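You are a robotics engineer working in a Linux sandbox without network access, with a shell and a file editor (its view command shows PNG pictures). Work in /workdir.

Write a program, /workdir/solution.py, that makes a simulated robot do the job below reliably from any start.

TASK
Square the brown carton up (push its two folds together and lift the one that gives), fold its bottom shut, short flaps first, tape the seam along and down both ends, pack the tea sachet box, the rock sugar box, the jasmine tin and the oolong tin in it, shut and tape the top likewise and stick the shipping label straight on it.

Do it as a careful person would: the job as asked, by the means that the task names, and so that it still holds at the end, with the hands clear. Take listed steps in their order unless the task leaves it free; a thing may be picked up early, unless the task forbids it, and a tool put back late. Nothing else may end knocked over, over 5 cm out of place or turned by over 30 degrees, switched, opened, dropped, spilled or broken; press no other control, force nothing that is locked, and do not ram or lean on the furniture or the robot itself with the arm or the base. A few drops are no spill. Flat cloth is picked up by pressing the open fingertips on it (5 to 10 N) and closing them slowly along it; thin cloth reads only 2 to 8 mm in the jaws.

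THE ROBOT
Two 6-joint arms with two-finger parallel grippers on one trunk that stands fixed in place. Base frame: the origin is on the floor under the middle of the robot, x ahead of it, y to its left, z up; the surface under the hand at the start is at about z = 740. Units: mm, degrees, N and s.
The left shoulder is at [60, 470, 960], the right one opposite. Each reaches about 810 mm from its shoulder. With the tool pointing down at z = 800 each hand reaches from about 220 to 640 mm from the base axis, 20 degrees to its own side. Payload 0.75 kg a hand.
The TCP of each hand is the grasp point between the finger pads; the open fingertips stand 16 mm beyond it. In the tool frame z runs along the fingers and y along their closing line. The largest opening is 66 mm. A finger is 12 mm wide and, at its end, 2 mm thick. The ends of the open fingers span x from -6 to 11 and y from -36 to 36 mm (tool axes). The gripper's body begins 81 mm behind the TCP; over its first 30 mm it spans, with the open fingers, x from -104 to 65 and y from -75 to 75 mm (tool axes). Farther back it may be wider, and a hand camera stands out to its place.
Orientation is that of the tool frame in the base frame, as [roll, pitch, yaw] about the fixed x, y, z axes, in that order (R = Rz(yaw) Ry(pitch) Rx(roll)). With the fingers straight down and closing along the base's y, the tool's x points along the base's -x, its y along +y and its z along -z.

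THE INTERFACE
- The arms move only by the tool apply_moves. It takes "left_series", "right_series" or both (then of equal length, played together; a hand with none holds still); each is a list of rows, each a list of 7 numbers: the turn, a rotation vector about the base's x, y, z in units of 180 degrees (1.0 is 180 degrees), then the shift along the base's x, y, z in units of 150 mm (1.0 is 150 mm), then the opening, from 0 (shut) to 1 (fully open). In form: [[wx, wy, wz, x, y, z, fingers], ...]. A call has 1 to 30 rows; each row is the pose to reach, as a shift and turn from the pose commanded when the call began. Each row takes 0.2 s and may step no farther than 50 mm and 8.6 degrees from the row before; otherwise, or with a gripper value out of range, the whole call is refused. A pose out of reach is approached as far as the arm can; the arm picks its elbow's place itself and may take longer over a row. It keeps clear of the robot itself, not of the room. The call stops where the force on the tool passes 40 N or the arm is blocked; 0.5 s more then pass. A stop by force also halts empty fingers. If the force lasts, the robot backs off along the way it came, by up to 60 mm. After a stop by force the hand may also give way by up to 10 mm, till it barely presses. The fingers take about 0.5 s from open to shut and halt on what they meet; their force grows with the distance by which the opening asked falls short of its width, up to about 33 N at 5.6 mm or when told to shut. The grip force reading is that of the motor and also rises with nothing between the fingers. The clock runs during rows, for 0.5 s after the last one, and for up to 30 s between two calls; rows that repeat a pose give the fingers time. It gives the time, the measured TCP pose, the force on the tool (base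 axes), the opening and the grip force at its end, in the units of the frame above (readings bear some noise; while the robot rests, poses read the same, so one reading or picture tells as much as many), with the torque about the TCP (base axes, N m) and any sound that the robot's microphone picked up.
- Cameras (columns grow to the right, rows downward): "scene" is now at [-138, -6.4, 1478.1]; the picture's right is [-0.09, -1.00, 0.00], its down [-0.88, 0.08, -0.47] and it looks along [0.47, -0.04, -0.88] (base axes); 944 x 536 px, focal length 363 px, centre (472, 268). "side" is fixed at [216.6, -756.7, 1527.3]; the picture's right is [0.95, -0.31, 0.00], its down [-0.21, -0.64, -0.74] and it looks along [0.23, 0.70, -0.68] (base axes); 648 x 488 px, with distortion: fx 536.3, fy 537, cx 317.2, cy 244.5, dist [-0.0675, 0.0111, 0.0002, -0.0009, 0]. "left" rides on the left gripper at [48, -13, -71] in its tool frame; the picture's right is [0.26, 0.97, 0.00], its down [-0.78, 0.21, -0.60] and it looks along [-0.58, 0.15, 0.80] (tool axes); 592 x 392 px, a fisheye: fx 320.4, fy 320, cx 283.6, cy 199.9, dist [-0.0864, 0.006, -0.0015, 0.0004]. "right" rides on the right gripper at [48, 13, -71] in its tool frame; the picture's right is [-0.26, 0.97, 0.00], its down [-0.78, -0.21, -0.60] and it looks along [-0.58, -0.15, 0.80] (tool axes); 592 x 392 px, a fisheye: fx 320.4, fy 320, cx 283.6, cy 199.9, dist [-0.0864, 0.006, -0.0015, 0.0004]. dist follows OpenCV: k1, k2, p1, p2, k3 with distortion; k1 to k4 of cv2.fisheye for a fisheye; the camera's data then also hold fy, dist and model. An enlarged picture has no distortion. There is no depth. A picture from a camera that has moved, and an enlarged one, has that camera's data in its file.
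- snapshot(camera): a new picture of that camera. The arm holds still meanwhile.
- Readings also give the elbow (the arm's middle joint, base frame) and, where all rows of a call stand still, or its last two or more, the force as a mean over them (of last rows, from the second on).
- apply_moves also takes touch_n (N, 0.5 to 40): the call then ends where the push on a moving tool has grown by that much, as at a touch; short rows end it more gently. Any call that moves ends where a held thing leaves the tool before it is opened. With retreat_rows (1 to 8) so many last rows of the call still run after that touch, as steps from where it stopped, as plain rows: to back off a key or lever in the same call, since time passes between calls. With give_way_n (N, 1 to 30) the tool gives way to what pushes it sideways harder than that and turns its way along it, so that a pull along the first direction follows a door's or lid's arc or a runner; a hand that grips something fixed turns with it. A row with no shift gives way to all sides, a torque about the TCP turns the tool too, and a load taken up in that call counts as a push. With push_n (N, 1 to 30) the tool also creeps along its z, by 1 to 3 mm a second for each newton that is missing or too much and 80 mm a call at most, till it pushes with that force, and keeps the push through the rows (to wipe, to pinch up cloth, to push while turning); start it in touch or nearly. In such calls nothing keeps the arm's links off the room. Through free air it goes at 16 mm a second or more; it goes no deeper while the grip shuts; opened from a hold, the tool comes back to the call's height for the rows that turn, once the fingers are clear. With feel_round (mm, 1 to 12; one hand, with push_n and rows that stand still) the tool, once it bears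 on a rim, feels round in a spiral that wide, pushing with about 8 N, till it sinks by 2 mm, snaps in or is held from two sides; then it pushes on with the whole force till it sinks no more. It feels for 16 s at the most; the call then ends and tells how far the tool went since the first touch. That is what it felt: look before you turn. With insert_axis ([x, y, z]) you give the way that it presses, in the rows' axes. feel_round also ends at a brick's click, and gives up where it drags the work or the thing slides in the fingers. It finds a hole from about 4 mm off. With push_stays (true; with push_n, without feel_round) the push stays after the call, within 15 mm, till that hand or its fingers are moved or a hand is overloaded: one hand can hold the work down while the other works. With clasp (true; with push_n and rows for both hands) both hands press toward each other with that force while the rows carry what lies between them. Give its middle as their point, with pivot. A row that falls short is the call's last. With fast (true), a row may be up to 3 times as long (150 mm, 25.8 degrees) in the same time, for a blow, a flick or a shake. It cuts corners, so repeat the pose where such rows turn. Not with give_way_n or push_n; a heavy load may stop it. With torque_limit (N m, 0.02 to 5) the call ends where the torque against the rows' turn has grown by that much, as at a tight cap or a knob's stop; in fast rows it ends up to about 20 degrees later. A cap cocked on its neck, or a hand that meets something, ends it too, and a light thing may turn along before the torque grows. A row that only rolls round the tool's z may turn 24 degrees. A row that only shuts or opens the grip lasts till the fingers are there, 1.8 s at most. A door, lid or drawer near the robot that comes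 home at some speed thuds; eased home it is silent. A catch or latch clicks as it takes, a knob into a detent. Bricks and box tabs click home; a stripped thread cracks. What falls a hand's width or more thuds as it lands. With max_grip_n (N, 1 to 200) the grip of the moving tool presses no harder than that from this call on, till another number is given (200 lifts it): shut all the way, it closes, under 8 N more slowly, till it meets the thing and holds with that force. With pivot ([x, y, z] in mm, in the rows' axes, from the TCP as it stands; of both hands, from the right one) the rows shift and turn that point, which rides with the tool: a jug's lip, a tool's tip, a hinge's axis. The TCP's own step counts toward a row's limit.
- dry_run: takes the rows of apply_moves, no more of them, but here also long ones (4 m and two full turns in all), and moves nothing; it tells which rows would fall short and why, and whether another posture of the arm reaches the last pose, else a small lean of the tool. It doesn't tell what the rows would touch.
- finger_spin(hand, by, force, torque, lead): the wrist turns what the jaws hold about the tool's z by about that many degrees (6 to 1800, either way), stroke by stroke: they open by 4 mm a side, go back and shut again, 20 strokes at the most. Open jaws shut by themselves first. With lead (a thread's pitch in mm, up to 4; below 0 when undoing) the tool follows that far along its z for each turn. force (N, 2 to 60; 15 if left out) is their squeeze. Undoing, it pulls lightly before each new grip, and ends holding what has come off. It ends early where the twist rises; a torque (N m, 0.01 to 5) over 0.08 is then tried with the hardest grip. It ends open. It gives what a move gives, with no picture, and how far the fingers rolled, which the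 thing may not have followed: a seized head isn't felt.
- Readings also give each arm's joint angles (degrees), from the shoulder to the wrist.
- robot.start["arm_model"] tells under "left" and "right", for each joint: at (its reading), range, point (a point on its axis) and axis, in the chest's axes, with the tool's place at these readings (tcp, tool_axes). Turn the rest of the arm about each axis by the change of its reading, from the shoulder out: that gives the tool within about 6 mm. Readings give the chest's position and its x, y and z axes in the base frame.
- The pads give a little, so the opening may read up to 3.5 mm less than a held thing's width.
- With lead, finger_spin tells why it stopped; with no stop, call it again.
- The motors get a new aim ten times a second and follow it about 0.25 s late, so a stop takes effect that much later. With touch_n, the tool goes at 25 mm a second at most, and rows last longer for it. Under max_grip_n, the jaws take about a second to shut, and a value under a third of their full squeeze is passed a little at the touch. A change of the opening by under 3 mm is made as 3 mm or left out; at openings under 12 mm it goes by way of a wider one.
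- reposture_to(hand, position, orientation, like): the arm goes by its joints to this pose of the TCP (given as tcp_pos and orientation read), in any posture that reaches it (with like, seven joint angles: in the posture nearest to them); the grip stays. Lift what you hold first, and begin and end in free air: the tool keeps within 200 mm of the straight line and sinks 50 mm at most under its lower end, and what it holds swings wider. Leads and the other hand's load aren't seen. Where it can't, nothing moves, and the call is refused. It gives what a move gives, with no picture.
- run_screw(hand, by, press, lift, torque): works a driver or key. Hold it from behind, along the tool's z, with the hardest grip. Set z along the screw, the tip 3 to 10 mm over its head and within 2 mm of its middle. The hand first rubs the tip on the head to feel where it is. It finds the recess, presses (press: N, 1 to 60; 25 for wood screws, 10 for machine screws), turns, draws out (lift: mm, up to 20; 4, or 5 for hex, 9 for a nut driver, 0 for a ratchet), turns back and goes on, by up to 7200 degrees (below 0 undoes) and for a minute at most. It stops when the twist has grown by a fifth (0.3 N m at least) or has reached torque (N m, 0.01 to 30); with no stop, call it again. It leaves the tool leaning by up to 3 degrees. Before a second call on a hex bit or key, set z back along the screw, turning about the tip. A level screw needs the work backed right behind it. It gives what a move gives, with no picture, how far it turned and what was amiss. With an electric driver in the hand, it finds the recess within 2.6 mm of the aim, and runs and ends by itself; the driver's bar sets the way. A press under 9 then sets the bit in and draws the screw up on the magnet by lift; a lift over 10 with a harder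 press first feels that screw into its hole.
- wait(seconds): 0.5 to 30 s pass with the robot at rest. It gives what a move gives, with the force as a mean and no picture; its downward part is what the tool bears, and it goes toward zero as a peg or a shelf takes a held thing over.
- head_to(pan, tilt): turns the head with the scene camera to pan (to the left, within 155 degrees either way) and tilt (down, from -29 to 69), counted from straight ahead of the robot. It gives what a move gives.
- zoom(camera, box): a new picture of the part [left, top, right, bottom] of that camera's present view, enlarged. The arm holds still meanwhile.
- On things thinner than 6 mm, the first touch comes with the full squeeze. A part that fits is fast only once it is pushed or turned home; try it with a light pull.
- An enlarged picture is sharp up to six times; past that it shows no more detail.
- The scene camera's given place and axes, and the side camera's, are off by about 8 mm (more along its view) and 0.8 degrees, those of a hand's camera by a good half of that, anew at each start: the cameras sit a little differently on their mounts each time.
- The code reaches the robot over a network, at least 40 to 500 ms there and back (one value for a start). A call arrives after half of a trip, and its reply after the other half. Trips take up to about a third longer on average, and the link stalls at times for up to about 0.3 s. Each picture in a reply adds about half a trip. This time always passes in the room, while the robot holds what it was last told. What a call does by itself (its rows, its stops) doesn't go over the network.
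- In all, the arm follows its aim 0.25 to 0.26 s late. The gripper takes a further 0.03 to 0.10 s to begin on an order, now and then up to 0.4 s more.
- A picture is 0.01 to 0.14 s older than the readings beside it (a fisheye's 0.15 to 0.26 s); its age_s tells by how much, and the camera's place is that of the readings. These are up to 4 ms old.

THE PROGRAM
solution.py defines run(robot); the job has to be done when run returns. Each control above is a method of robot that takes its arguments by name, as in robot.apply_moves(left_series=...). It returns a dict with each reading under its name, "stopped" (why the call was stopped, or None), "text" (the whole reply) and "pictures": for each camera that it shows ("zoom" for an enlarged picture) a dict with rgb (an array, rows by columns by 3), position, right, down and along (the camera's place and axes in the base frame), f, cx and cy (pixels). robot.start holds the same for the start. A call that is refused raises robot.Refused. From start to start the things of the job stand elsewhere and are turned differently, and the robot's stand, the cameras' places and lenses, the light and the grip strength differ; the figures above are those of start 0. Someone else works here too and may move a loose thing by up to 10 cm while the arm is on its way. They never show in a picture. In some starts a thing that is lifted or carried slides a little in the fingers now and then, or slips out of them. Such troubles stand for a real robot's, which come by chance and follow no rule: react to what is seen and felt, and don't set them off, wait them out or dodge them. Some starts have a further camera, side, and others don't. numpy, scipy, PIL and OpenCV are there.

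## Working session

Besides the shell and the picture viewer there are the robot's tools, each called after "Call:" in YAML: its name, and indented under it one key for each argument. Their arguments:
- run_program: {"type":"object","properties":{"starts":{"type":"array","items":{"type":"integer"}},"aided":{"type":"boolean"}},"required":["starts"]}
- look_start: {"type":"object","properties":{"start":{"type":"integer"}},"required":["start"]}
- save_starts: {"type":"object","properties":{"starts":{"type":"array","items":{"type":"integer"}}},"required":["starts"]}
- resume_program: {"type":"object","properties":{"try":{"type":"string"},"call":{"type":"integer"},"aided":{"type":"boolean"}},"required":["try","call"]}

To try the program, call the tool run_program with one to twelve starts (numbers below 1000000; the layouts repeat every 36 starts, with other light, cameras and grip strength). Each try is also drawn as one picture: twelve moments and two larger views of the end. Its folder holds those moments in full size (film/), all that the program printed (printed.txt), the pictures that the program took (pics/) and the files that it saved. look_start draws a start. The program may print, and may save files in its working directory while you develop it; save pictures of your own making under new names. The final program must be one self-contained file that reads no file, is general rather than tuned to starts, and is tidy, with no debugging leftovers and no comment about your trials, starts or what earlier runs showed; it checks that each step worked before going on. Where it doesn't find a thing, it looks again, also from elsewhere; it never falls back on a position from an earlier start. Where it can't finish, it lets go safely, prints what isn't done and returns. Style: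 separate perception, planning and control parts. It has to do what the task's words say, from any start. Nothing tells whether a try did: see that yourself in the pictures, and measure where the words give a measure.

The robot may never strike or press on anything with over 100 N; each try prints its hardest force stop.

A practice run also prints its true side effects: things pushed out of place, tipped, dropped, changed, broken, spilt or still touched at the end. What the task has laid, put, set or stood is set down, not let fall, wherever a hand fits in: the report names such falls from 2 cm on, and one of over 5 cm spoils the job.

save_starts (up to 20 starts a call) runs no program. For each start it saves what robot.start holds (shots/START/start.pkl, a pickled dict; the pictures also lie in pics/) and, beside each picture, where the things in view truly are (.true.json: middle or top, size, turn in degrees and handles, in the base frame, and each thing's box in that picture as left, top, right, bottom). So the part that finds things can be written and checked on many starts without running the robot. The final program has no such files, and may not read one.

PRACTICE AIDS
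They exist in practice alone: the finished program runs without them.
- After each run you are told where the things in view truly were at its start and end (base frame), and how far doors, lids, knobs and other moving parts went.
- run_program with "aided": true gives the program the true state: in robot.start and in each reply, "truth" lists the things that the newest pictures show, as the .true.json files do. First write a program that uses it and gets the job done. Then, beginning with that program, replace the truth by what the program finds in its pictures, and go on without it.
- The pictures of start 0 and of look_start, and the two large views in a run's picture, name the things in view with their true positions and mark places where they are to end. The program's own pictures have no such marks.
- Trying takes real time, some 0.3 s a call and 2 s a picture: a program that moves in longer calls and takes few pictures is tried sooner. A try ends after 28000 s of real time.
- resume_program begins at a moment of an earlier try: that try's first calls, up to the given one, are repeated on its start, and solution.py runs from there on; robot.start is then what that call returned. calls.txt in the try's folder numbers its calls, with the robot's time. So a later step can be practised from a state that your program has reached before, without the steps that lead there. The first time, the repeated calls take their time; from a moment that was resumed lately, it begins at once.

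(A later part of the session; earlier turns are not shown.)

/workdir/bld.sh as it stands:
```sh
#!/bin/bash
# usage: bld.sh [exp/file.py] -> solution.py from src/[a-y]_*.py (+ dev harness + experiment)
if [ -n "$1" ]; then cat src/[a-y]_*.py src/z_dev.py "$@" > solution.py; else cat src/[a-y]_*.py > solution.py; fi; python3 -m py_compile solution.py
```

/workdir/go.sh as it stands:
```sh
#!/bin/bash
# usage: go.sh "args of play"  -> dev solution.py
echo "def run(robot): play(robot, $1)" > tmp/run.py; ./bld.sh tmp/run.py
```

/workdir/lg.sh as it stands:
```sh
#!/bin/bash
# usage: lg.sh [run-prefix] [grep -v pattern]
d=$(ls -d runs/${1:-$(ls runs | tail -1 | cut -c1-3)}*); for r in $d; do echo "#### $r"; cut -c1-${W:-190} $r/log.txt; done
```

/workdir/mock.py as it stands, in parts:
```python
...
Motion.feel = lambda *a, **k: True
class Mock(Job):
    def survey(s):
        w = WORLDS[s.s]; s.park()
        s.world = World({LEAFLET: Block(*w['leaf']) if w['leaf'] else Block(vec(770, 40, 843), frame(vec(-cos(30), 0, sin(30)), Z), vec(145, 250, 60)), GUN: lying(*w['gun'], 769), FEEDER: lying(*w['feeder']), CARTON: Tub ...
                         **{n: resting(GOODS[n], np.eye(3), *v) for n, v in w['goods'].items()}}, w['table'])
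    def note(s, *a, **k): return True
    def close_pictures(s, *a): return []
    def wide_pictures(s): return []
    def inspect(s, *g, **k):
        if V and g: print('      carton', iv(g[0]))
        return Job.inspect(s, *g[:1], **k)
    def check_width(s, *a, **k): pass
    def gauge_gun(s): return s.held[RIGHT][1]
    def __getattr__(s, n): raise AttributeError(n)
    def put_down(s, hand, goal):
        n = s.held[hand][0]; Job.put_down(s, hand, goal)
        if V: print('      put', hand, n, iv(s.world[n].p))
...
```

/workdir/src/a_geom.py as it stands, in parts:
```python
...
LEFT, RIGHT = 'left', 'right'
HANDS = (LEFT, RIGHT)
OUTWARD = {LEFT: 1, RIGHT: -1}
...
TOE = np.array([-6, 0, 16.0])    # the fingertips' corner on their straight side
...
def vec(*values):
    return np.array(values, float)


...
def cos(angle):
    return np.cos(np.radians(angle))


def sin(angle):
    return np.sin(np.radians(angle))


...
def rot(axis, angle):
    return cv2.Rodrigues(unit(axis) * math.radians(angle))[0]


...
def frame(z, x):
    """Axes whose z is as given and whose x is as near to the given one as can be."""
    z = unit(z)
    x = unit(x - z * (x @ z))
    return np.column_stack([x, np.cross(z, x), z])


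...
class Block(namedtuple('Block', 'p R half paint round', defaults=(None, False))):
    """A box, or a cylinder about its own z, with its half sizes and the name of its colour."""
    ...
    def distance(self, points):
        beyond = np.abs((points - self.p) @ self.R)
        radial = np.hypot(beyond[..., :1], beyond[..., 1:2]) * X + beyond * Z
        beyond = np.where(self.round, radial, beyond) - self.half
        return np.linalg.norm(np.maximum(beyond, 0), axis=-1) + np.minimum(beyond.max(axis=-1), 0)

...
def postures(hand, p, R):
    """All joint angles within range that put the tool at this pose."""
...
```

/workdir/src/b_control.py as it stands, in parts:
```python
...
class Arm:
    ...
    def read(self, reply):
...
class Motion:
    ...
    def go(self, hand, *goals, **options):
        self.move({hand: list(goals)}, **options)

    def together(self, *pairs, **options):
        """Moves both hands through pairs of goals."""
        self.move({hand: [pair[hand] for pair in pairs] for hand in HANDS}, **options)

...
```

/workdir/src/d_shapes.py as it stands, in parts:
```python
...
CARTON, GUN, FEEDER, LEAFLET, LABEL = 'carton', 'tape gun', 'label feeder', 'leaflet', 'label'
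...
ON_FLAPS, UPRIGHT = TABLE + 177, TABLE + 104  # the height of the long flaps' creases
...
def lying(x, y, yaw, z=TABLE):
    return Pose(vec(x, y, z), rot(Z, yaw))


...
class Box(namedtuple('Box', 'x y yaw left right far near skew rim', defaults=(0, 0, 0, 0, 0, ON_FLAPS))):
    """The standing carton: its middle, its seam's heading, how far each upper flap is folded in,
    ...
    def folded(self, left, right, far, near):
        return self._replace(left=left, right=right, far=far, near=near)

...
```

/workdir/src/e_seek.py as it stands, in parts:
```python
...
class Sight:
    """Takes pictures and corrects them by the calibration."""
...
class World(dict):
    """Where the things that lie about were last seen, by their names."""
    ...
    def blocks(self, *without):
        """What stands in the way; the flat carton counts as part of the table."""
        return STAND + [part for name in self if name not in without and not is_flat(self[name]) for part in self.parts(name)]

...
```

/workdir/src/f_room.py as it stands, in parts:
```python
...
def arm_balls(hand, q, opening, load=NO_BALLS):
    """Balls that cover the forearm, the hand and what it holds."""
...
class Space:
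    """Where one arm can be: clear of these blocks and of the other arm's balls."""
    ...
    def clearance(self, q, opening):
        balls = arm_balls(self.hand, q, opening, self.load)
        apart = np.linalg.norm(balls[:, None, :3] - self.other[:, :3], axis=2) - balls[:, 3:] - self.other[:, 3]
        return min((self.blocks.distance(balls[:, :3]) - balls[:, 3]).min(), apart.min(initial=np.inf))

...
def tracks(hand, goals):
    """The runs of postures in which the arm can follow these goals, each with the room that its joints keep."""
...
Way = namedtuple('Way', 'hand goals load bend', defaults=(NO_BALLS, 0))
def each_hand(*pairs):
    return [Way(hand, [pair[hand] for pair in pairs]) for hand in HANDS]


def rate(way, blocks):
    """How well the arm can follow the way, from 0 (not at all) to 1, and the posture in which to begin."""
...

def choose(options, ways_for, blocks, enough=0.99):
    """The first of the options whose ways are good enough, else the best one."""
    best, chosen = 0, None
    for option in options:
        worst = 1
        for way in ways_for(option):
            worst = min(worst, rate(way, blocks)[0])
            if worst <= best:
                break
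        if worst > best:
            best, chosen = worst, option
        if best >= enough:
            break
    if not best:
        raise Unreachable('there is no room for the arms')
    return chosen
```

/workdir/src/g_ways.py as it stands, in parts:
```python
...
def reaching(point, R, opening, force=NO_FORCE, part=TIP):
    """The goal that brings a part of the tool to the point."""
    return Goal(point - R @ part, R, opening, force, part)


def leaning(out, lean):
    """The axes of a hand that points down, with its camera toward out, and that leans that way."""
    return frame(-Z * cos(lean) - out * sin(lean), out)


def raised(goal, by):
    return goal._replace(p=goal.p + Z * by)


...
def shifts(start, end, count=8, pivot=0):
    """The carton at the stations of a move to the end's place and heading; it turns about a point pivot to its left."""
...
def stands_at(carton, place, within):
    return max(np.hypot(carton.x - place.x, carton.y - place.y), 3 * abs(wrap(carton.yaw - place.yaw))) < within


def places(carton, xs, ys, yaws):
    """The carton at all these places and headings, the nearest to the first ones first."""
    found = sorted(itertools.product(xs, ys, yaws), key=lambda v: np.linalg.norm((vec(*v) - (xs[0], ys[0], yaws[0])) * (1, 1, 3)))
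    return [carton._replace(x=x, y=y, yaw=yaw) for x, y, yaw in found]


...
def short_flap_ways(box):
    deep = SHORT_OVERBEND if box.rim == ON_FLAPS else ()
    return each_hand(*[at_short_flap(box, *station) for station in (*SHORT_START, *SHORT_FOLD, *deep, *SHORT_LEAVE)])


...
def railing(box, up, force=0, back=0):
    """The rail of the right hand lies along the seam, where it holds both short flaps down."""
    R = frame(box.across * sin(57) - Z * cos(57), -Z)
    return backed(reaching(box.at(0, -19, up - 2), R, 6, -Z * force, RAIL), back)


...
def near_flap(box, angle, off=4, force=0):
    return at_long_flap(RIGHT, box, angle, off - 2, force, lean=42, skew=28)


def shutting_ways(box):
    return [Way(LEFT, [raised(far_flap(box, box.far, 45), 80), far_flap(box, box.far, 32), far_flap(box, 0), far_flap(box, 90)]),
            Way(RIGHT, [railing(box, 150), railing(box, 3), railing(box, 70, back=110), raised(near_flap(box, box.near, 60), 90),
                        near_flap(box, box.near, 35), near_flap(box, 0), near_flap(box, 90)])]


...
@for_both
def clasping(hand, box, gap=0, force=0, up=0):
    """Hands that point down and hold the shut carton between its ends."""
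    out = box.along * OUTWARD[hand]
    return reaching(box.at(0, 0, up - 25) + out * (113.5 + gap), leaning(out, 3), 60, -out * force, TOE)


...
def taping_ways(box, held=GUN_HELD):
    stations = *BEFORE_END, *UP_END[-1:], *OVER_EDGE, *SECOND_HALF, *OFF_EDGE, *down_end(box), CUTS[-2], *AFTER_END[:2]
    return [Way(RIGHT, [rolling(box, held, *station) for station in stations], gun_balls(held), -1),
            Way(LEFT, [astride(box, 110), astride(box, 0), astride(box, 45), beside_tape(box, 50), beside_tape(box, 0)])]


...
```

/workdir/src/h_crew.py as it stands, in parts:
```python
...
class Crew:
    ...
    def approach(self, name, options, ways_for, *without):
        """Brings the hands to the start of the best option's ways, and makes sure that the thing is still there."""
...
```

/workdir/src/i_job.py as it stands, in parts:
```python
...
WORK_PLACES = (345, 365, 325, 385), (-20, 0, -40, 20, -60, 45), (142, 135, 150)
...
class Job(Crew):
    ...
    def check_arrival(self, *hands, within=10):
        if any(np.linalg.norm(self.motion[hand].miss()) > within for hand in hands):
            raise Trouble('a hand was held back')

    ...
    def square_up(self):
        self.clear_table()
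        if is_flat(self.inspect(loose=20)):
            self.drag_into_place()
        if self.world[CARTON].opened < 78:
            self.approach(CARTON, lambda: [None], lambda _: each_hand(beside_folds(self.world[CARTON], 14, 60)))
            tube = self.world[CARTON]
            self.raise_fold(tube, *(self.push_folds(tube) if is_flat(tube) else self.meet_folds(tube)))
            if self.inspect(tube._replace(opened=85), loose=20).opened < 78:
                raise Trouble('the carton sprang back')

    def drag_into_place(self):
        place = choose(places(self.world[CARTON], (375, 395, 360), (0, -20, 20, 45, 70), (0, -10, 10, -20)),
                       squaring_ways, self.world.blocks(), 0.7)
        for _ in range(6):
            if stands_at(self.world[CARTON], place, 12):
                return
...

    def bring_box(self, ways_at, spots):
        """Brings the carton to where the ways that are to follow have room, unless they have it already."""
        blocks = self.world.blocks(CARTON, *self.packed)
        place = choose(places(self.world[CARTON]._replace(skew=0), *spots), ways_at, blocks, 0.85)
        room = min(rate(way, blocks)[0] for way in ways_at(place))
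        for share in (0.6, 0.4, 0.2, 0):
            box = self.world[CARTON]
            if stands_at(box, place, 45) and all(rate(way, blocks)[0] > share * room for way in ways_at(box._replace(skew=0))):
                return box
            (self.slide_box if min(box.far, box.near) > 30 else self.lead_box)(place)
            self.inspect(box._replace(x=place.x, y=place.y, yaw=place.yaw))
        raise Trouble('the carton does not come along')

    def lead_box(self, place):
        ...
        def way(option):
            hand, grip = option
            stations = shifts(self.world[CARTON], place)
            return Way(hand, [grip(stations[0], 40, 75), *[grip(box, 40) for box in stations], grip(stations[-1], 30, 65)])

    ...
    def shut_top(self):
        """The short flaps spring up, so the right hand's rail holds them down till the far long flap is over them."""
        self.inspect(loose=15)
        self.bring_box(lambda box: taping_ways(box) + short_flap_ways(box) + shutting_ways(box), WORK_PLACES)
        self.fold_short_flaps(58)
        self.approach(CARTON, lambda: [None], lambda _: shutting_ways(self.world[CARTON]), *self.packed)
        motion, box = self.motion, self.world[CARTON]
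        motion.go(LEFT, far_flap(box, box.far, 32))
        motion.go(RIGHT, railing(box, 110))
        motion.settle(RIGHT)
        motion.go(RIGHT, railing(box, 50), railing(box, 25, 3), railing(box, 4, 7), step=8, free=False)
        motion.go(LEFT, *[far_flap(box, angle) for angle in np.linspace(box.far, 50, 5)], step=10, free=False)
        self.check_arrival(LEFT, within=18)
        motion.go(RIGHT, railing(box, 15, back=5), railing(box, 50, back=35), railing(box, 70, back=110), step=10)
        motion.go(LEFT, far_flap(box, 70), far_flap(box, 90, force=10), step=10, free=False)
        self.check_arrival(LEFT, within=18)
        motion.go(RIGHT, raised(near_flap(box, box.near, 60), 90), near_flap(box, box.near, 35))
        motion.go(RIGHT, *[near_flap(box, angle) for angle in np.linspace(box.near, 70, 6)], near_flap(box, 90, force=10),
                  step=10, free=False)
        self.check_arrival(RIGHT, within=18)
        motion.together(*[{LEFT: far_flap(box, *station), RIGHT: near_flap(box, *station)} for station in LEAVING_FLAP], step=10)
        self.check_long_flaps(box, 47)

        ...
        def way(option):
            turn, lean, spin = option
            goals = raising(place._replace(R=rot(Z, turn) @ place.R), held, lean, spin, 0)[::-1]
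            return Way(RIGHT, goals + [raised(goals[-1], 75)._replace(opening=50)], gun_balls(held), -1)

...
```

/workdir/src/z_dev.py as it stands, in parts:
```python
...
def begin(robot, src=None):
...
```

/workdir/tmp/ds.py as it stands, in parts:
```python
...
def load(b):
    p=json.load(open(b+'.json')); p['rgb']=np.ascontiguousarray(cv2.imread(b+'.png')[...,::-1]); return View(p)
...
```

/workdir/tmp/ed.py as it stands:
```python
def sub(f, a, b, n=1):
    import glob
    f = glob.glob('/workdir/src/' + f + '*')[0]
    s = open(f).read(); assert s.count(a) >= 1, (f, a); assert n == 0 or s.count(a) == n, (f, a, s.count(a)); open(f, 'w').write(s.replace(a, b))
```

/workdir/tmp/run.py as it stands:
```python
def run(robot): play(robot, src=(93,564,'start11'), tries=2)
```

```bash
cd /workdir && python3 - <<'EOF'
s=open('mock.py').read()
s=s.replace("def close_pictures(s, *a): return []","def close_pictures(s, *a): return [None]")
s=s.replace("class Mock(Job):","tape_shown = lambda *a: True\nSight.shot = Sight.picture = lambda *a: None\nclass Mock(Job):")
open('mock.py','w').write(s)
EOF
OMP_NUM_THREADS=1 python3 mock.py 11 -v; sed -n 203,251p src/e_seek.py
```

```text
   survey rows 77 cpu 0.4
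      put left tea sachet box (380,360,763)
      put left rock sugar box (540,240,760)
   clear_table rows 366 cpu 2.1
      carton (375,0,0,1)
      carton (375,0,0,85)
   square_up rows 910 cpu 8.6
      carton (275,0,90,0,0,0,0,0,917)
   stand_up rows 1211 cpu 3.1
      carton (345,0,142,0,0,0,0,0,917)
      carton (345,0,142,88,88,0,0,0,917)
      carton (345,0,142,88,88,53,53,0,917)
   shut_bottom rows 1877 cpu 5.5
   tape rows 2677 cpu 6.3
      carton (340,-20,90,90,90,90,90,0,917)
      carton (340,-20,90,0,0,0,0,0,844)
   turn_over rows 3238 cpu 6.7
      carton (335,10,132,0,0,0,0,0,844)
      carton (335,10,132,0,0,-48,-48,0,844)
   splay rows 3670 cpu 3.3
      put left tea sachet box (352,-9,771)
      put left rock sugar box (318,29,768)
      put left jasmine tin (315,-14,771)
      put left oolong tin (355,34,771)
   pack rows 4577 cpu 5.8
      carton (325,45,142,0,0,-48,-48,0,844)
      carton (325,45,142,58,58,-48,-48,0,844)
      carton (325,45,142,88,88,47,47,0,844)
   shut_top rows 5389 cpu 15.2
11 FAIL tape: there is no room for the arms @ tape:437 bring_box:222 slide_box:252 calls 442 rows 5389 cpu 59 shut_bottom/arms:-0 splay/arms:-8 shut_top/arms:-0
        return placed(self[name], {GUN: GUN_PARTS, FEEDER: FEEDER_PARTS}[name]) if name in (GUN, FEEDER) else [self[name]]

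    def blocks(self, *without):
        """What stands in the way; the flat carton counts as part of the table."""
        return STAND + [part for name in self if name not in without and not is_flat(self[name]) for part in self.parts(name)]

    def corners(self, name):
        return np.vstack([part.corners() for part in self.parts(name)])

    def inland(self, point):
        """How far a point lies from the table's edges."""
        return cv2.pointPolygonTest(self.table, (float(point[0]), float(point[1])), True)

    def in_box(self, point):
        box = self.get(CARTON)
        return isinstance(box, Box) and (np.abs(box.local(point)[:2]) < vec(LONG, SHORT) / 2).all()

    def floor(self, point):
        """The height of what a thing at this point would rest on."""
        carton = self.get(CARTON)
        if is_flat(carton) and (np.abs(carton.pose().inverse().at(*point)) < vec(185, np.inf, 125)).all():
            return TABLE + 2 * BOARD
        return FLOOR if self.in_box(point) else TABLE

    def spots(self, name, pictures, paint, height, least):
        """Up to three places on the table that show this paint and aren't taken by the gun."""
        taken = self.parts(GUN) if GUN in self and name != GUN else []
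        found = []
        for spot in (spot for picture in pictures for spot in picture.patches(paint, TABLE + height, least)):
            if (spot[0] > 100 and self.inland(vec(max(spot[0], 300), spot[1])) > -20
                    and all(part.distance(spot) > 25 for part in taken)
                    and all(np.linalg.norm(spot - other) > 30 for other in found)):
                found.append(spot)
        return found[:3]

    def seek(self, name, pictures, loose):
        """The thing as the pictures show it, or None; loose is how uncertain the carton's folds are."""
        guess, screens = self.get(name), self.blocks(name)
        if name in GOODS:
            spots = self.spots(name, pictures, GOODS[name].paint, 25, 400)
            return find_good(GOODS[name], pictures, spots, self.floor, screens, guess)
        if name == GUN:
            spots = self.spots(name, pictures, 'orange', 40, 2500)
            return find_pose(GUN_PARTS, TABLE + GUN_HEIGHT, pictures, guess, spots, screens)
        if name == FEEDER:
            return find_pose(FEEDER_PARTS, TABLE, pictures, guess, self.spots(name, pictures, 'dark', 50, 3000), screens)
        height = self.corners(name)[:, 2].mean() - TABLE if guess else BOARD
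        spots = self.spots(name, pictures[-1:], 'card', height, 12000)[:1]
        return (find_box if isinstance(guess, Box) else find_tube)(pictures, guess, spots, screens, loose)
```

```bash
cd /workdir && cat > tmp/w.py <<'EOF'
import sys, glob, pickle, time, numpy as np
for f in sorted(glob.glob('/workdir/src/[a-y]_*.py')): exec(compile(open(f).read(), f, 'exec'))
np.set_printoptions(precision=0, suppress=True, linewidth=200)
def iv(v): return '(' + ','.join('%.0f' % x for x in v) + ')'
WORLDS = pickle.load(open('/workdir/tmp/worlds.pkl', 'rb'))
def world(s):
    w = WORLDS[s]
    return World({LEAFLET: Block(*w['leaf']) if w['leaf'] else Block(vec(770, 40, 843), frame(vec(-cos(30), 0, sin(30)), Z), vec(145, 250, 60)), GUN: lying(*w['gun'], 769), FEEDER: lying(*w['feeder'])}, w['table'])
def why(way, blocks):
    out = []
    sp = Space(way.hand, blocks, load=way.load)
    for run, room in tracks(way.hand, way.goals):
        if run[0][0][4] * way.bend < 0: continue
        gaps = [sp.clearance(q, g.opening) for q, g in run]; k = int(np.argmin(gaps)); b = arm_balls(way.hand, run[k][0], run[k][1].opening, way.load)
        who = int(np.argmin([(p.distance(b[:, :3]) - b[:, 3]).min() for p in blocks]))
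        out.append('room %.0f gap %.0f@%d/%d blk%d' % (room, gaps[k], k, len(run), who))
    return way.hand[0] + ': ' + (' | '.join(out) or 'no track')
EOF
cat > tmp/t1.py <<'EOF'
exec(open('/workdir/tmp/w.py').read())
W = world(11)
for box, place in ((Box(351,16,144,90,90,90,90,-3), Box(340,-20,90,90,90,90,90)), (Box(325,45,142,88,88,47,47,0,UPRIGHT), Box(345,-20,142,88,88,47,47,0,UPRIGHT))):
    for w in each_hand(clasping(box, 14, up=75), *map(clasping, shifts(box, place)), clasping(place, 35, up=80)): print(why(w, W.blocks()))
for s in (11, 18, 3, 9, 24, 32, 2):
    W = world(s); print(s, iv(W[FEEDER].p), iv(W[GUN].p))
    for y in (-60,-30,0,30):
        print('   y', y, ' '.join('%.1f' % min(rate(w, W.blocks(GUN))[0] for w in taping_ways(Box(x,y,yaw,90,90,90,90,0,UPRIGHT))) for x in (325,345,365) for yaw in (132,142,152)))
EOF
OMP_NUM_THREADS=1 python3 tmp/t1.py
```

```text
l: room 30 gap 90@4/26 blk0
r: no track
l: room 24 gap 35@4/18 blk0
r: room 7 gap 100@14/18 blk8
11 (535,-250,740) (414,-391,769)
   y -60 0.0 0.0 0.0 0.0 0.0 0.0 0.0 0.0 0.0
   y -30 0.0 0.0 0.0 0.0 0.0 0.0 0.0 0.0 0.1
   y 0 0.0 0.0 0.2 0.0 0.0 1.0 0.0 0.0 0.7
   y 30 0.0 0.1 0.2 0.0 0.1 1.0 0.0 0.1 0.7
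18 (512,-322,740) (496,-524,769)
   y -60 0.0 0.0 0.2 0.0 0.0 1.0 0.0 0.0 1.0
   y -30 0.0 0.0 0.2 0.0 0.1 1.0 0.0 0.9 0.9
   y 0 0.0 0.9 0.2 0.0 1.0 0.5 0.0 1.0 0.0
   y 30 0.0 0.9 0.2 0.0 1.0 0.2 0.0 1.0 0.0
3 (448,-278,740) (430,-458,769)
   y -60 0.0 0.0 0.2 0.0 0.0 1.0 0.0 0.7 0.6
   y -30 0.0 0.7 0.2 0.0 1.0 1.0 0.0 1.0 0.6
   y 0 0.0 0.9 0.2 0.0 1.0 1.0 0.5 1.0 0.6
   y 30 0.0 0.9 0.2 0.0 1.0 1.0 0.0 1.0 0.6
9 (437,-340,740) (430,-520,769)
   y -60 0.0 0.9 0.2 0.0 1.0 1.0 0.0 1.0 0.6
   y -30 0.0 0.9 0.2 0.9 1.0 1.0 0.2 1.0 0.6
   y 0 0.7 0.9 0.2 0.8 1.0 1.0 0.8 1.0 0.6
   y 30 0.0 0.9 0.2 0.0 1.0 1.0 0.0 1.0 0.6
24 (476,-328,740) (430,-508,769)
   y -60 0.0 0.9 0.2 0.0 1.0 1.0 0.0 1.0 0.6
   y -30 0.0 0.9 0.2 0.0 1.0 1.0 0.2 1.0 0.6
   y 0 0.7 0.9 0.2 0.8 1.0 1.0 0.8 1.0 0.6
   y 30 0.0 0.9 0.2 0.0 1.0 1.0 0.0 1.0 0.6
32 (439,-376,740) (430,-556,769)
   y -60 0.2 0.9 0.2 0.0 1.0 1.0 0.0 1.0 0.6
   y -30 1.0 0.9 0.2 1.0 1.0 1.0 0.2 1.0 0.6
   y 0 0.7 0.9 0.2 0.8 1.0 1.0 0.8 1.0 0.6
   y 30 0.0 0.9 0.2 0.0 1.0 1.0 0.0 1.0 0.6
2 (482,-483,740) (343,-683,769)
   y -60 0.8 0.9 0.2 0.0 1.0 0.8 0.0 1.0 0.0
   y -30 1.0 0.9 0.2 1.0 1.0 1.0 0.2 1.0 0.0
   y 0 0.7 0.9 0.2 0.8 1.0 1.0 0.8 1.0 0.0
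   y 30 0.0 0.9 0.2 0.0 1.0 1.0 0.0 1.0 0.1
```

```bash
cd /workdir && python3 - <<'EOF'
exec(open('tmp/ed.py').read())
sub('g', '''def clasping(hand, box, gap=0, force=0, up=0):
    """Hands that point down and hold the shut carton between its ends."""
    out = box.along * OUTWARD[hand]
    return reaching(box.at(0, 0, up - 25) + out * (113.5 + gap), leaning(out, 3), 60, -out * force, TOE)
''', '''def clasping(hand, leans, box, gap=0, force=0, up=0):
    """Hands that point down and hold the shut carton between its ends."""
    out = box.along * OUTWARD[hand]
    return reaching(box.at(0, 0, up - 25) + out * (113.5 + gap), leaning(out, leans[hand == RIGHT]), 60, -out * force, TOE)


def sliding_ways(leans, start, end):
    return each_hand(clasping(leans, start, 14, up=60), *[clasping(leans, box) for box in shifts(start, end)],
                     clasping(leans, end, 30, up=60))
''')
sub('i', '''        self.approach(CARTON, lambda: [None], lambda _: each_hand(
            clasping(self.world[CARTON], 14, up=75), *map(clasping, shifts(self.world[CARTON], place)), clasping(place, 35, up=80)),
            *self.packed)
        motion, stations = self.motion, shifts(self.world[CARTON], place)
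        motion.together(clasping(stations[0], 14, up=45))
        motion.together(clasping(stations[0], 14), step=14, free=False)
        self.check_arrival(*HANDS)
        motion.together(clasping(stations[0]), clasping(stations[0], 0, 5), step=5, free=False)
        motion.together(*[clasping(box, 0, 5, 4) for box in stations], clasping(place, 0, 5), step=14, turn=4, free=False)
        motion.together(clasping(place), clasping(place, 25), clasping(place, 35, up=80), step=10)
''', '''        leans = self.approach(CARTON, lambda: itertools.product((20, 8), (20, 32, 8)),
                              lambda leans: sliding_ways(leans, self.world[CARTON], place), *self.packed)
        motion, stations, at = self.motion, shifts(self.world[CARTON], place), partial(clasping, leans)
        motion.together(at(stations[0], 14, up=45))
        motion.together(at(stations[0], 14), step=14, free=False)
        self.check_arrival(*HANDS)
        motion.together(at(stations[0]), at(stations[0], 0, 6), step=5, free=False)
        motion.together(*[at(box, 0, 6, 4) for box in stations], at(place, 0, 6), step=14, turn=4, free=False)
        motion.together(at(place), at(place, 25), at(place, 30, up=60), step=10)
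''')
sub('i', '''    def bring_box(self, ways_at, spots):
        """Brings the carton to where the ways that are to follow have room, unless they have it already."""
        blocks = self.world.blocks(CARTON, *self.packed)
        place = choose(places(self.world[CARTON]._replace(skew=0), *spots), ways_at, blocks, 0.85)
        room = min(rate(way, blocks)[0] for way in ways_at(place))
        for share in (0.6, 0.4, 0.2, 0):
            box = self.world[CARTON]
            if stands_at(box, place, 45) and all(rate(way, blocks)[0] > share * room for way in ways_at(box._replace(skew=0))):
                return box
''', '''    def bring_box(self, ways_at, spots):
        """Brings the carton to where the ways that are to follow have room, unless they have it already."""
        blocks = self.world.blocks(CARTON, *self.packed)
        spots = places(self.world[CARTON]._replace(skew=0), *spots)
        if any(stands_at(self.world[CARTON], spot, 25) for spot in spots) and rate_all(ways_at(self.world[CARTON]), blocks) > 0.8:
            return
        place = choose(spots, ways_at, blocks, 0.85)
        room = rate_all(ways_at(place), blocks)
        for share in (0.7, 0.5, 0.3, 0):
            box = self.world[CARTON]
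            if stands_at(box, place, 45) and rate_all(ways_at(box), blocks) > share * room:
                return
''')
sub('f', '''def choose(options, ways_for, blocks, enough=0.99):
    """The first of the options whose ways are good enough, else the best one."""
    best, chosen = 0, None
    for option in options:
        worst = 1
        for way in ways_for(option):
            worst = min(worst, rate(way, blocks)[0])
            if worst <= best:
                break
        if worst > best:
            best, chosen = worst, option
''', '''def rate_all(ways, blocks, to_beat=0):
    """How well the worst of the ways can be followed."""
    worst = 1
    for way in ways:
        worst = min(worst, rate(way, blocks)[0])
        if worst <= to_beat:
            break
    return worst


def choose(options, ways_for, blocks, enough=0.99):
    """The first of the options whose ways are good enough, else the best one."""
    best, chosen = 0, None
    for option in options:
        score = rate_all(ways_for(option), blocks, best)
        if score > best:
            best, chosen = score, option
''')
sub('i', "self.bring_box(lambda box: taping_ways(box) + short_flap_ways(box) + shutting_ways(box), WORK_PLACES)", "self.bring_box(lambda box: shutting_ways(box) + short_flap_ways(box), WORK_PLACES)")
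EOF
cat > tmp/t1.py <<'EOF'
exec(open('/workdir/tmp/w.py').read())
W = world(11)
box, place = Box(351,16,144,90,90,90,90,-3), Box(340,-20,90,90,90,90,90)
for l in ((20,20),(20,32),(8,8)):
    for w in sliding_ways(l, box, place): print(why(w, W.blocks()))
for s in (11, 2):
  W = world(s)
  for name, f in (('shut', shutting_ways), ('short', short_flap_ways), ('pack', packing_ways), ('splay', splaying_ways)):
    print(s, name)
    for y in (-30,0,30,50):
        print('   y', y, ' '.join('%.1f' % rate_all(f(Box(x,y,yaw,58,58,-48,-48,0,UPRIGHT)), W.blocks()) for x in (325,345,365) for yaw in (132,142,152)))
EOF
OMP_NUM_THREADS=1 python3 tmp/t1.py
```

```text
l: room 19 gap 88@4/25 blk0
r: no track
l: room 19 gap 88@4/25 blk0
r: no track
l: room 28 gap 90@4/25 blk0
r: no track
11 shut
   y -30 0.0 0.5 0.0 0.0 0.3 0.3 0.0 0.0 0.5
   y 0 0.0 0.6 0.0 0.3 0.4 0.0 0.0 0.3 0.3
   y 30 0.0 0.7 0.0 0.0 0.5 0.0 0.4 0.4 0.2
   y 50 0.0 0.7 0.0 0.0 0.6 0.0 0.3 0.5 0.0
11 short
   y -30 1.0 1.0 1.0 1.0 1.0 1.0 1.0 1.0 1.0
   y 0 1.0 1.0 1.0 1.0 1.0 1.0 1.0 1.0 1.0
   y 30 1.0 1.0 1.0 1.0 1.0 1.0 1.0 1.0 0.4
   y 50 1.0 1.0 1.0 1.0 1.0 0.5 1.0 1.0 0.0
11 pack
   y -30 0.0 0.0 0.0 0.0 0.0 0.0 0.0 0.0 0.0
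   y 0 0.9 0.8 0.8 0.4 0.2 0.1 0.0 0.0 0.0
   y 30 1.0 1.0 1.0 1.0 1.0 1.0 1.0 1.0 1.0
   y 50 1.0 1.0 1.0 1.0 1.0 1.0 1.0 1.0 1.0
11 splay
   y -30 1.0 0.0 0.0 0.8 0.0 0.0 0.0 0.0 0.3
   y 0 1.0 0.1 0.0 1.0 0.0 0.0 1.0 0.0 0.0
   y 30 1.0 0.3 0.0 1.0 0.1 0.0 1.0 0.0 0.0
   y 50 1.0 0.4 0.0 1.0 0.2 0.0 1.0 0.0 0.0
2 shut
   y -30 0.0 0.5 0.0 0.0 0.3 0.3 0.0 0.0 0.5
   y 0 0.0 0.6 0.0 0.3 0.4 0.0 0.0 0.3 0.3
   y 30 0.0 0.7 0.0 0.0 0.5 0.0 0.4 0.4 0.2
   y 50 0.0 0.7 0.0 0.0 0.6 0.0 0.3 0.5 0.0
2 short
   y -30 1.0 1.0 1.0 1.0 1.0 1.0 1.0 1.0 1.0
   y 0 1.0 1.0 1.0 1.0 1.0 1.0 1.0 1.0 1.0
   y 30 1.0 1.0 1.0 1.0 1.0 1.0 1.0 1.0 0.4
   y 50 1.0 1.0 1.0 1.0 1.0 0.5 1.0 1.0 0.0
2 pack
   y -30 0.0 0.0 0.0 0.0 0.0 0.0 0.0 0.0 0.0
   y 0 0.9 0.8 0.8 0.4 0.2 0.1 0.0 0.0 0.0
   y 30 1.0 1.0 1.0 1.0 1.0 1.0 1.0 1.0 1.0
   y 50 1.0 1.0 1.0 1.0 1.0 1.0 1.0 1.0 1.0
2 splay
   y -30 1.0 0.0 0.0 0.8 0.0 0.0 0.0 0.0 0.3
   y 0 1.0 0.1 0.0 1.0 0.0 0.0 1.0 0.0 0.0
   y 30 1.0 0.3 0.0 1.0 0.1 0.0 1.0 0.0 0.0
   y 50 1.0 0.4 0.0 1.0 0.2 0.0 1.0 0.0 0.0
```

```bash
cd /workdir && grep -n "JOINT_LOW\b.*=\|JOINT_HIGH.*=" src/a_geom.py; grep -n "def next_posture" -A12 src/a_geom.py; cat > tmp/t1.py <<'EOF'
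exec(open('/workdir/tmp/w.py').read())
W = world(11)
box, place = Box(351,16,144,90,90,90,90,-3), Box(340,-20,90,90,90,90,90)
for g in sliding_ways((20,20), box, place)[1].goals: print(iv(g.p), [iv(q) for q in postures(RIGHT, g.p, g.R)])
b = Box(345,0,142,58,58,-48,-48,0,UPRIGHT)
for w in shutting_ways(b):
    print(why(w, W.blocks()))
    for g in w.goals: print('   ', iv(g.p), [iv(q) for q in postures(w.hand, g.p, g.R)])
EOF
OMP_NUM_THREADS=1 python3 tmp/t1.py
```

```text
31:JOINT_LOW = np.array([-173, -102, 6, -173, -103, -173.0])
32:JOINT_HIGH = np.array([173, 68, 174, 173, 124, 173.0])
195:    return [q for q in both if (q >= JOINT_LOW).all() and (q <= JOINT_HIGH).all()]
198:def next_posture(hand, p, R, q, jump=40):
199-    """The posture for this pose that follows on from q, or None."""
200-    near = [n for n in postures(hand, p, R) if np.abs(n - q).max() < jump]
201-    return min(near, key=lambda n: np.abs(n - q).max()) if near else None
(463,-65,967) []
(452,-57,907) ['(40,56,31,20,98,-102)', '(40,56,31,-160,-98,78)']
(441,-73,907) ['(39,46,50,20,87,-100)', '(39,46,50,-160,-87,80)']
(429,-88,907) ['(39,39,63,20,80,-96)', '(39,39,63,-160,-80,84)']
(416,-101,907) ['(38,33,73,21,73,-91)', '(38,33,73,-159,-73,89)']
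(402,-113,907) ['(38,28,82,21,67,-86)', '(38,28,82,-159,-67,94)']
(387,-123,907) ['(39,23,90,21,62,-81)', '(39,23,90,-159,-62,99)']
(372,-132,907) ['(40,19,96,21,57,-74)', '(40,19,96,-159,-57,106)']
(356,-139,907) ['(41,15,103,21,53,-67)', '(41,15,103,-159,-53,113)']
(340,-145,907) ['(43,12,108,20,48,-59)', '(43,12,108,-160,-48,121)']
(340,-175,967) ['(39,3,106,18,59,-59)', '(39,3,106,-162,-59,121)']
l: room 21 gap 136@4/14 blk3 | room 13 gap 136@4/14 blk3
    (444,127,941) ['(25,40,66,48,89,-20)', '(25,40,66,-132,-89,160)']
    (439,120,871) ['(26,45,70,49,82,-27)', '(26,45,70,-131,-82,153)']
    (401,72,912) ['(33,40,72,51,80,-20)', '(33,40,72,-129,-80,160)']
    (364,24,856) ['(39,44,75,54,71,-23)', '(39,44,75,-126,-71,157)']
r: room 4 gap 63@40/50 blk0
    (377,41,968) ['(61,22,95,-51,9,55)', '(61,22,95,129,-9,-125)']
    (377,41,821) ['(61,39,99,-154,17,160)', '(61,39,99,26,-17,-20)']
    (320,-32,948) ['(63,10,119,-120,11,127)', '(63,10,119,60,-11,-53)']
    (245,-136,942) ['(51,-8,134,51,24,41)', '(51,-8,134,-129,-24,-139)']
    (256,-122,870) ['(51,6,136,89,19,1)']
    (295,-73,914) ['(51,9,120,55,23,36)', '(51,9,120,-125,-23,-144)']
    (332,-25,858) ['(52,24,108,65,21,27)', '(52,24,108,-115,-21,-153)']
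```

```bash
cd /workdir && python3 - <<'EOF'
exec(open('tmp/ed.py').read())
sub('g', '''def clasping(hand, leans, box, gap=0, force=0, up=0):
    """Hands that point down and hold the shut carton between its ends."""
    out = box.along * OUTWARD[hand]
    return reaching(box.at(0, 0, up - 25) + out * (113.5 + gap), leaning(out, leans[hand == RIGHT]), 60, -out * force, TOE)


def sliding_ways(leans, start, end):
    return each_hand(clasping(leans, start, 14, up=60), *[clasping(leans, box) for box in shifts(start, end)],
                     clasping(leans, end, 30, up=60))
''', '''def clasping(hand, box, gap=0, force=0, up=0):
    """Hands that point down and hold the shut carton between its ends."""
    out = box.along * OUTWARD[hand]
    return reaching(box.at(0, 0, up - 32) + out * (113.5 + gap), rot(box.along, -22) @ leaning(out, 12), 60, -out * force, TOE)


def sliding_ways(start, end):
    return each_hand(clasping(start, 14, up=70), *map(clasping, shifts(start, end)), clasping(end, 30, up=70))
''')
sub('i', '''        leans = self.approach(CARTON, lambda: itertools.product((20, 8), (20, 32, 8)),
                              lambda leans: sliding_ways(leans, self.world[CARTON], place), *self.packed)
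        motion, stations, at = self.motion, shifts(self.world[CARTON], place), partial(clasping, leans)
        motion.together(at(stations[0], 14, up=45))
        motion.together(at(stations[0], 14), step=14, free=False)
        self.check_arrival(*HANDS)
        motion.together(at(stations[0]), at(stations[0], 0, 6), step=5, free=False)
        motion.together(*[at(box, 0, 6, 4) for box in stations], at(place, 0, 6), step=14, turn=4, free=False)
        motion.together(at(place), at(place, 25), at(place, 30, up=60), step=10)
''', '''        self.approach(CARTON, lambda: [None], lambda _: sliding_ways(self.world[CARTON], place), *self.packed)
        motion, stations = self.motion, shifts(self.world[CARTON], place)
        motion.together(clasping(stations[0], 14, up=55))
        motion.together(clasping(stations[0], 14), step=14, free=False)
        self.check_arrival(*HANDS)
        motion.together(clasping(stations[0]), clasping(stations[0], 0, 6), step=5, free=False)
        motion.together(*[clasping(box, 0, 6, 4) for box in stations], clasping(place, 0, 6), step=14, turn=4, free=False)
        motion.together(clasping(place), clasping(place, 25), clasping(place, 30, up=70), step=10)
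''')
sub('g', '''    R = frame(box.across * sin(57) - Z * cos(57), -Z)
''', '''    lean = np.interp(up, (15, 110), (57, 76))
    R = frame(box.across * sin(lean) - Z * cos(lean), -Z)
''')
sub('g', '''            Way(RIGHT, [railing(box, 150), railing(box, 3), railing(box, 70, back=110), raised(near_flap(box, box.near, 60), 90),
                        near_flap(box, box.near, 35), near_flap(box, 0), near_flap(box, 90)])]''', '''            Way(RIGHT, [railing(box, 120), railing(box, 15), railing(box, 3), railing(box, 50, back=35), railing(box, 80, back=110)]),
            Way(RIGHT, [raised(near_flap(box, box.near, 50), 60), near_flap(box, box.near, 35), near_flap(box, 0), near_flap(box, 90)])]''')
EOF
cat > tmp/t1.py <<'EOF'
exec(open('/workdir/tmp/w.py').read())
W = world(11)
for box, place in ((Box(351,16,144,90,90,90,90,-3), Box(340,-20,90,90,90,90,90)), (Box(385,45,150,90,90,90,90,-3), Box(300,45,90,90,90,90,90)), (Box(325,45,142,88,88,47,47,0,UPRIGHT), Box(365,-60,150,88,88,47,47,0,UPRIGHT))):
    for w in sliding_ways(box, place): print(why(w, W.blocks()))
for k in range(3):
    for y in (-30,0,30,50):
        print(k, '   y', y, ' '.join('%.1f' % rate(shutting_ways(Box(x,y,yaw,58,58,-48,-48,0,UPRIGHT))[k], W.blocks())[0] for x in (325,345,365) for yaw in (132,142,152)))
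EOF
OMP_NUM_THREADS=1 python3 tmp/t1.py
```

```text
l: room 19 gap 77@4/25 blk0
r: room 16 gap 126@20/25 blk0
l: room 17 gap 89@12/25 blk0
r: room 3 gap 98@20/25 blk0
l: room 22 gap 10@4/17 blk0 | room 17 gap 10@4/17 blk0
r: room 21 gap 41@12/17 blk8 | room 12 gap 41@12/17 blk8
0    y -30 1.0 1.0 1.0 0.0 1.0 1.0 0.0 1.0 1.0
0    y 0 1.0 1.0 1.0 0.9 1.0 1.0 0.0 1.0 1.0
0    y 30 1.0 1.0 1.0 1.0 1.0 1.0 0.5 1.0 1.0
0    y 50 1.0 1.0 1.0 1.0 1.0 1.0 1.0 1.0 1.0
1    y -30 1.0 1.0 1.0 1.0 1.0 1.0 1.0 1.0 1.0
1    y 0 1.0 1.0 1.0 1.0 1.0 0.9 1.0 0.8 0.8
1    y 30 1.0 0.9 0.7 1.0 0.8 0.7 1.0 0.7 0.6
1    y 50 1.0 0.9 0.6 1.0 0.7 0.5 1.0 0.6 0.4
2    y -30 0.0 0.9 1.0 0.5 1.0 1.0 0.6 1.0 1.0
2    y 0 0.0 1.0 1.0 0.3 1.0 1.0 0.5 1.0 1.0
2    y 30 0.0 0.9 1.0 0.0 1.0 1.0 0.4 1.0 1.0
2    y 50 0.0 0.8 1.0 0.0 1.0 1.0 0.3 1.0 1.0
```

```bash
cd /workdir && python3 - <<'EOF'
exec(open('tmp/ed.py').read())
sub('i', "railing(box, 50, back=35), railing(box, 70, back=110), step=10)", "railing(box, 50, back=35), railing(box, 80, back=110), step=10)")
sub('i', '''        motion.go(RIGHT, raised(near_flap(box, box.near, 60), 90), near_flap(box, box.near, 35))
''', '''        self.world[CARTON] = box.folded(88, 88, 90, box.near)
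        self.begin(shutting_ways(box)[2:], CARTON, *self.packed)
        motion.go(RIGHT, near_flap(box, box.near, 35))
''')
sub('i', "        motion.go(RIGHT, railing(box, 110))\n", "        motion.go(RIGHT, railing(box, 105))\n")
sub('i', "motion.go(RIGHT, railing(box, 50), railing(box, 25, 3), railing(box, 4, 7), step=8, free=False)", "motion.go(RIGHT, railing(box, 50), railing(box, 25, 3), railing(box, 15, 5), railing(box, 4, 7), step=8, free=False)")
EOF
(OMP_NUM_THREADS=1 nohup python3 mock.py all > tmp/mock.txt 2>&1 &) ; ./go.sh "src=(93,564,'start11'), tries=2"
```

```text
(no output)
```

Call:
resume_program:
  try: "093_start11"
  call: 564
  aided: true

```text
start 11: the program ran to its end; ended at 1750 s after 101 calls; force stops 0; side effects: none; picture: runs/095_start11/film.png
truly, at the start (base frame, mm): brown carton middle [380.0, 95.0, 742.0], turned -90.0 degrees; tea sachet box middle [389.0, 343.0, 761.0], turned 67.0 degrees; brown carton inside top [335.0, 95.0, 818.0], turned -90.0 degrees; rock sugar box middle [549.0, 137.0, 758.0], turned -98.0 degrees; jasmine tin middle [456.0, 461.0, 761.0], turned -125.0 degrees; oolong tin middle [347.0, 469.0, 761.0], turned 81.0 degrees; shipping label middle [535.0, -250.0, 815.0], turned -90.0 degrees; brown carton back bottom flap middle [291.0, -55.0, 751.0], turned to 0.0 degrees (shut 90.0, open 0.0); brown carton right bottom flap middle [295.0, -90.0, 744.0], turned to -0.0 degrees (shut 90.0, open 0.0); brown carton back wall middle [380.0, -55.0, 751.0], turned to 178.0 degrees (shut 90.0, open 0.0); brown carton front bottom flap middle [291.0, 95.0, 742.0], turned to 0.0 degrees (shut 90.0, open 0.0); brown carton left bottom flap middle [295.0, 130.0, 748.0], turned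 to 0.0 degrees (shut 90.0, open 0.0); brown carton right wall middle [380.0, -90.0, 744.0], turned to 2.0 degrees (shut 90.0, open 0.0); brown carton left wall middle [380.0, 130.0, 748.0], turned to 2.0 degrees (shut 90.0, open 0.0); brown carton back top flap middle [469.0, -55.0, 751.0], turned to 0.0 degrees (shut 90.0, open 0.0); brown carton right top flap middle [465.0, -90.0, 744.0], turned to -0.0 degrees (shut 90.0, open 0.0)
truly, at the end (base frame, mm): brown carton middle [263.0, -20.0, 866.0], turned -89.0 degrees; tea sachet box middle [394.0, 360.0, 761.0], turned -23.0 degrees; brown carton inside top [339.0, -18.0, 911.0], turned -89.0 degrees; rock sugar box middle [554.0, 240.0, 758.0], turned -6.0 degrees; jasmine tin middle [456.0, 461.0, 761.0], turned -125.0 degrees; oolong tin middle [347.0, 469.0, 761.0], turned 81.0 degrees; shipping label middle [535.0, -250.0, 815.0], turned -90.0 degrees; red tape gun middle [415.0, -396.0, 769.0], turned 2.0 degrees
truly, parts that move: brown carton back bottom flap turns from 90 (shut) to 0 (open) degrees: 0 at the start, 0 to 90.6 on the way, 90.2 at the end; brown carton right bottom flap turns from 90 (shut) to 0 (open) degrees: -0 at the start, -0 to 96.1 on the way, 89.9 at the end; brown carton back wall turns from 90 (shut) to 0 (open) degrees: 178 at the start, 91.4 to 178 on the way, 91.4 at the end; brown carton front bottom flap turns from 90 (shut) to 0 (open) degrees: 0 at the start, 0 to 90.3 on the way, 90.2 at the end; brown carton left bottom flap turns from 90 (shut) to 0 (open) degrees: 0 at the start, 0 to 93.4 on the way, 90.5 at the end; brown carton right wall turns from 90 (shut) to 0 (open) degrees: 2 at the start, 2 to 88.6 on the way, 88.6 at the end; brown carton left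 wall turns from 90 (shut) to 0 (open) degrees: 2 at the start, 2 to 88.7 on the way, 88.6 at the end; brown carton back top flap turns from 90 (shut) to 0 (open) degrees: 0 at the start, 0 to 1.4 on the way, 1 at the end
```

```bash
cd /workdir && ./lg.sh; cat tmp/mock.txt
```

```text
#### runs/095_start11
  [571] see carton (351,16,144,89,89,89,88,-3,917) 0.85/2545 n1 err(-1,-0) y-0.3 LBF:93 LW:89
  [584] see carton (353,17,143,89,89,89,88,-3,917) 0.61/3820 n3 err(-1,-2) y0.6 BBF:91 BW:91 FBF:90 LBF:93 LTF:0 LW:89 RBF:96 RTF:0 RW:89
  [594] see carton (345,-19,93,85,89,89,88,-3,917) 0.75/2130 n1 err(-0,-1) y-1.5 LBF:93 LW:89 RBF:94 RTF:0 RW:89
  [607] see carton (345,-19,93,85,89,89,88,-3,917) 0.57/2690 n3 err(-0,-1) y-1.9 BBF:90 BW:91 FBF:90 LBF:93 LTF:0 LW:89 RBF:94 RTF:0 RW:89
  [622] see carton (344,-18,91,84,86,87,74,0,917) 0.87/2340 n1 err(1,-0) y-0.7 LTF:1 RTF:1 RW:89
  [622] TROUBLE the carton was not turned over @ persist:1975 turn_over:2228
  [622]  | l p(301,469,1062) miss(-3,1,-4) r0 F(0,0,-1) w59.8 | r p(301,-469,1061) miss(-3,-1,-3) r1 F(1,-0,-2) w59.8
  [633] see carton (344,-18,91,84,85,85,74,0,917) 0.89/2365 n1 err(1,-0) y-0.7 LTF:1 RTF:1 RW:89
  [646] see carton (344,-18,91,84,85,85,74,0,917) 0.63/2740 n3 err(1,-0) y-0.6 BTF:1 BW:91 FTF:1 LBF:91 LTF:1 LW:89 RBF:90 RTF:1 RW:89
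  [661] see carton (345,-21,91,83,84,83,71,-1,917) 0.75/2025 n1 err(0,0) y0.2 LW:89 RBF:90 RW:89
  [661] TROUBLE the carton was not turned over @ persist:1975 turn_over:2228
  [661]  | l p(297,473,1061) miss(2,-3,-4) r1 F(1,-0,-0) w59.8 | r p(297,-468,1060) miss(1,-2,-3) r1 F(2,1,-2) w59.8
GAVE UP turn the carton upright the carton was not turned over
0 FAIL clear_table: there is no room for the arms @ clear_table:108 stow:90 calls 51 rows 521 cpu 5 
1 ok calls 624 rows 7250 cpu 64 shut_bottom/arms:-0 splay/arms:-8 shut_top/arms:-1 label/arms:-29
2 FAIL clear_table: the goods are still in the way @ clear_table:109 calls 160 rows 1624 cpu 37 
3 FAIL turn_over: there is no room for the arms @ turn_over:269 calls 241 rows 2764 cpu 28 shut_bottom/arms:-0
4 FAIL clear_table: there is no room for the arms @ clear_table:108 stow:90 calls 35 rows 353 cpu 4 
5 ok calls 636 rows 7653 cpu 63 shut_bottom/arms:-0 splay/arms:-8 shut_top/arms:-1 label/arms:-29
6 FAIL label: there is no room for the arms @ label:530 calls 616 rows 7497 cpu 54 shut_bottom/arms:-0 splay/arms:-8 shut_top/arms:-1
7 ok calls 601 rows 6947 cpu 62 shut_bottom/arms:-0 splay/arms:-8 shut_top/arms:-1 label/arms:-29
8 ok calls 583 rows 6828 cpu 50 shut_bottom/arms:-0 splay/arms:-8 shut_top/arms:-1 label/arms:-29
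9 FAIL clear_table: there is no room for the arms @ clear_table:108 stow:90 calls 35 rows 357 cpu 3 
10 ok calls 599 rows 6934 cpu 53 shut_bottom/arms:-0 splay/arms:-8 shut_top/arms:-1 label/arms:-29
```

```bash
cd /workdir && sed -n '/^def find_box/,/^class Sight/p' src/e_seek.py; sed -n '/^def merit/,/^def [a-z_]*(/p' src/e_*.py | head -12
```

```text
def find_box(pictures, guess, spots, screens, loose):
    """The standing carton, near the guess or at one of the spots; loose is how uncertain each flap is."""
    def shape(values):
        return Box(*values, guess.rim).blocks()

    def flaps_sought(box):
        for side in np.flatnonzero(loose > 12):
            angles = np.arange(-2, 2.01, 7 / loose[side]) * loose[side] + guess.flaps[side]
            options = [box._replace(**{box._fields[3 + side]: angle}) for angle in angles if -100 < angle < 125]
            box = max(options, key=lambda option: flap_evidence(option, side, pictures, screens)
                      - ((option.flaps[side] - guess.flaps[side]) / loose[side]) ** 2)
        return box

    loose = np.broadcast_to(vec(*np.atleast_1d(loose)), 4)
    shear = 5 if guess.rim == ON_FLAPS and min(guess.left, guess.right) < 45 else 1.5
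    starts = [(*spot[:2], guess.yaw + turn, *guess[3:-1]) for spot in spots for turn in range(-60, 61, 30)]
    found = from_guess(shape, guess[:-1], starts, (*FREE, *np.minimum(loose, 12), shear), pictures, screens)
    if loose.max() > 12:
        box = flaps_sought(Box(*found.values, guess.rim))
        found = fit(shape, box[:-1], (*FREE, *np.minimum(loose, 8), shear), pictures, (12, 8, 5, 4, 3), screens)
    return Box(*found.values, guess.rim) if sound(found, 350) else None


def find_gun_in_hand(pictures, tool, guess, screens):
    """The gun's pose in the axes of the tool that holds it."""
    def held(values):
        turn = turned_by(values[3:])
        return Pose(turn @ guess.p + values[:3], turn @ guess.R)

    found = max((fit(lambda values: placed(tool.place(held(values)), GUN_PARTS), (0, 0, 0, 0, swing, 0),
                     (8, 1, 8, 4, 9, 2), pictures, (24, 16, 10, 6, 4, 3), screens) for swing in (0, -12, 12)), key=merit)
    return held(found.values) if sound(found, 200) else None


def tape_shown(picture, box, end):
    """Whether the picture shows tape down an end of the carton (1 or -1), or all along its seam (0)."""
    stations = [(end * (LONG + BOARD) / 2, up) for up in range(-28, -11, 4)] if end else [(x, 0) for x in range(-96, 97, 8)]
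    across = np.arange(-62, 63, 4)
    look, = picture.sample(vec(*[[box.at(along, y, up) for y in across] for along, up in stations]), 'tape')
    tape = look > np.median(look[:, np.abs(across) > 36], axis=1, keepdims=True) + 0.07
    return np.mean(tape.sum(axis=1) > 7 if end else tape[:, np.abs(across) == 6].all(axis=1)) > 0.75


class Sight:
def merit(found):
    return found.share ** 2 * found.length


def best_fit(shape, starts, spread, pictures, reach=30, screens=()):
```

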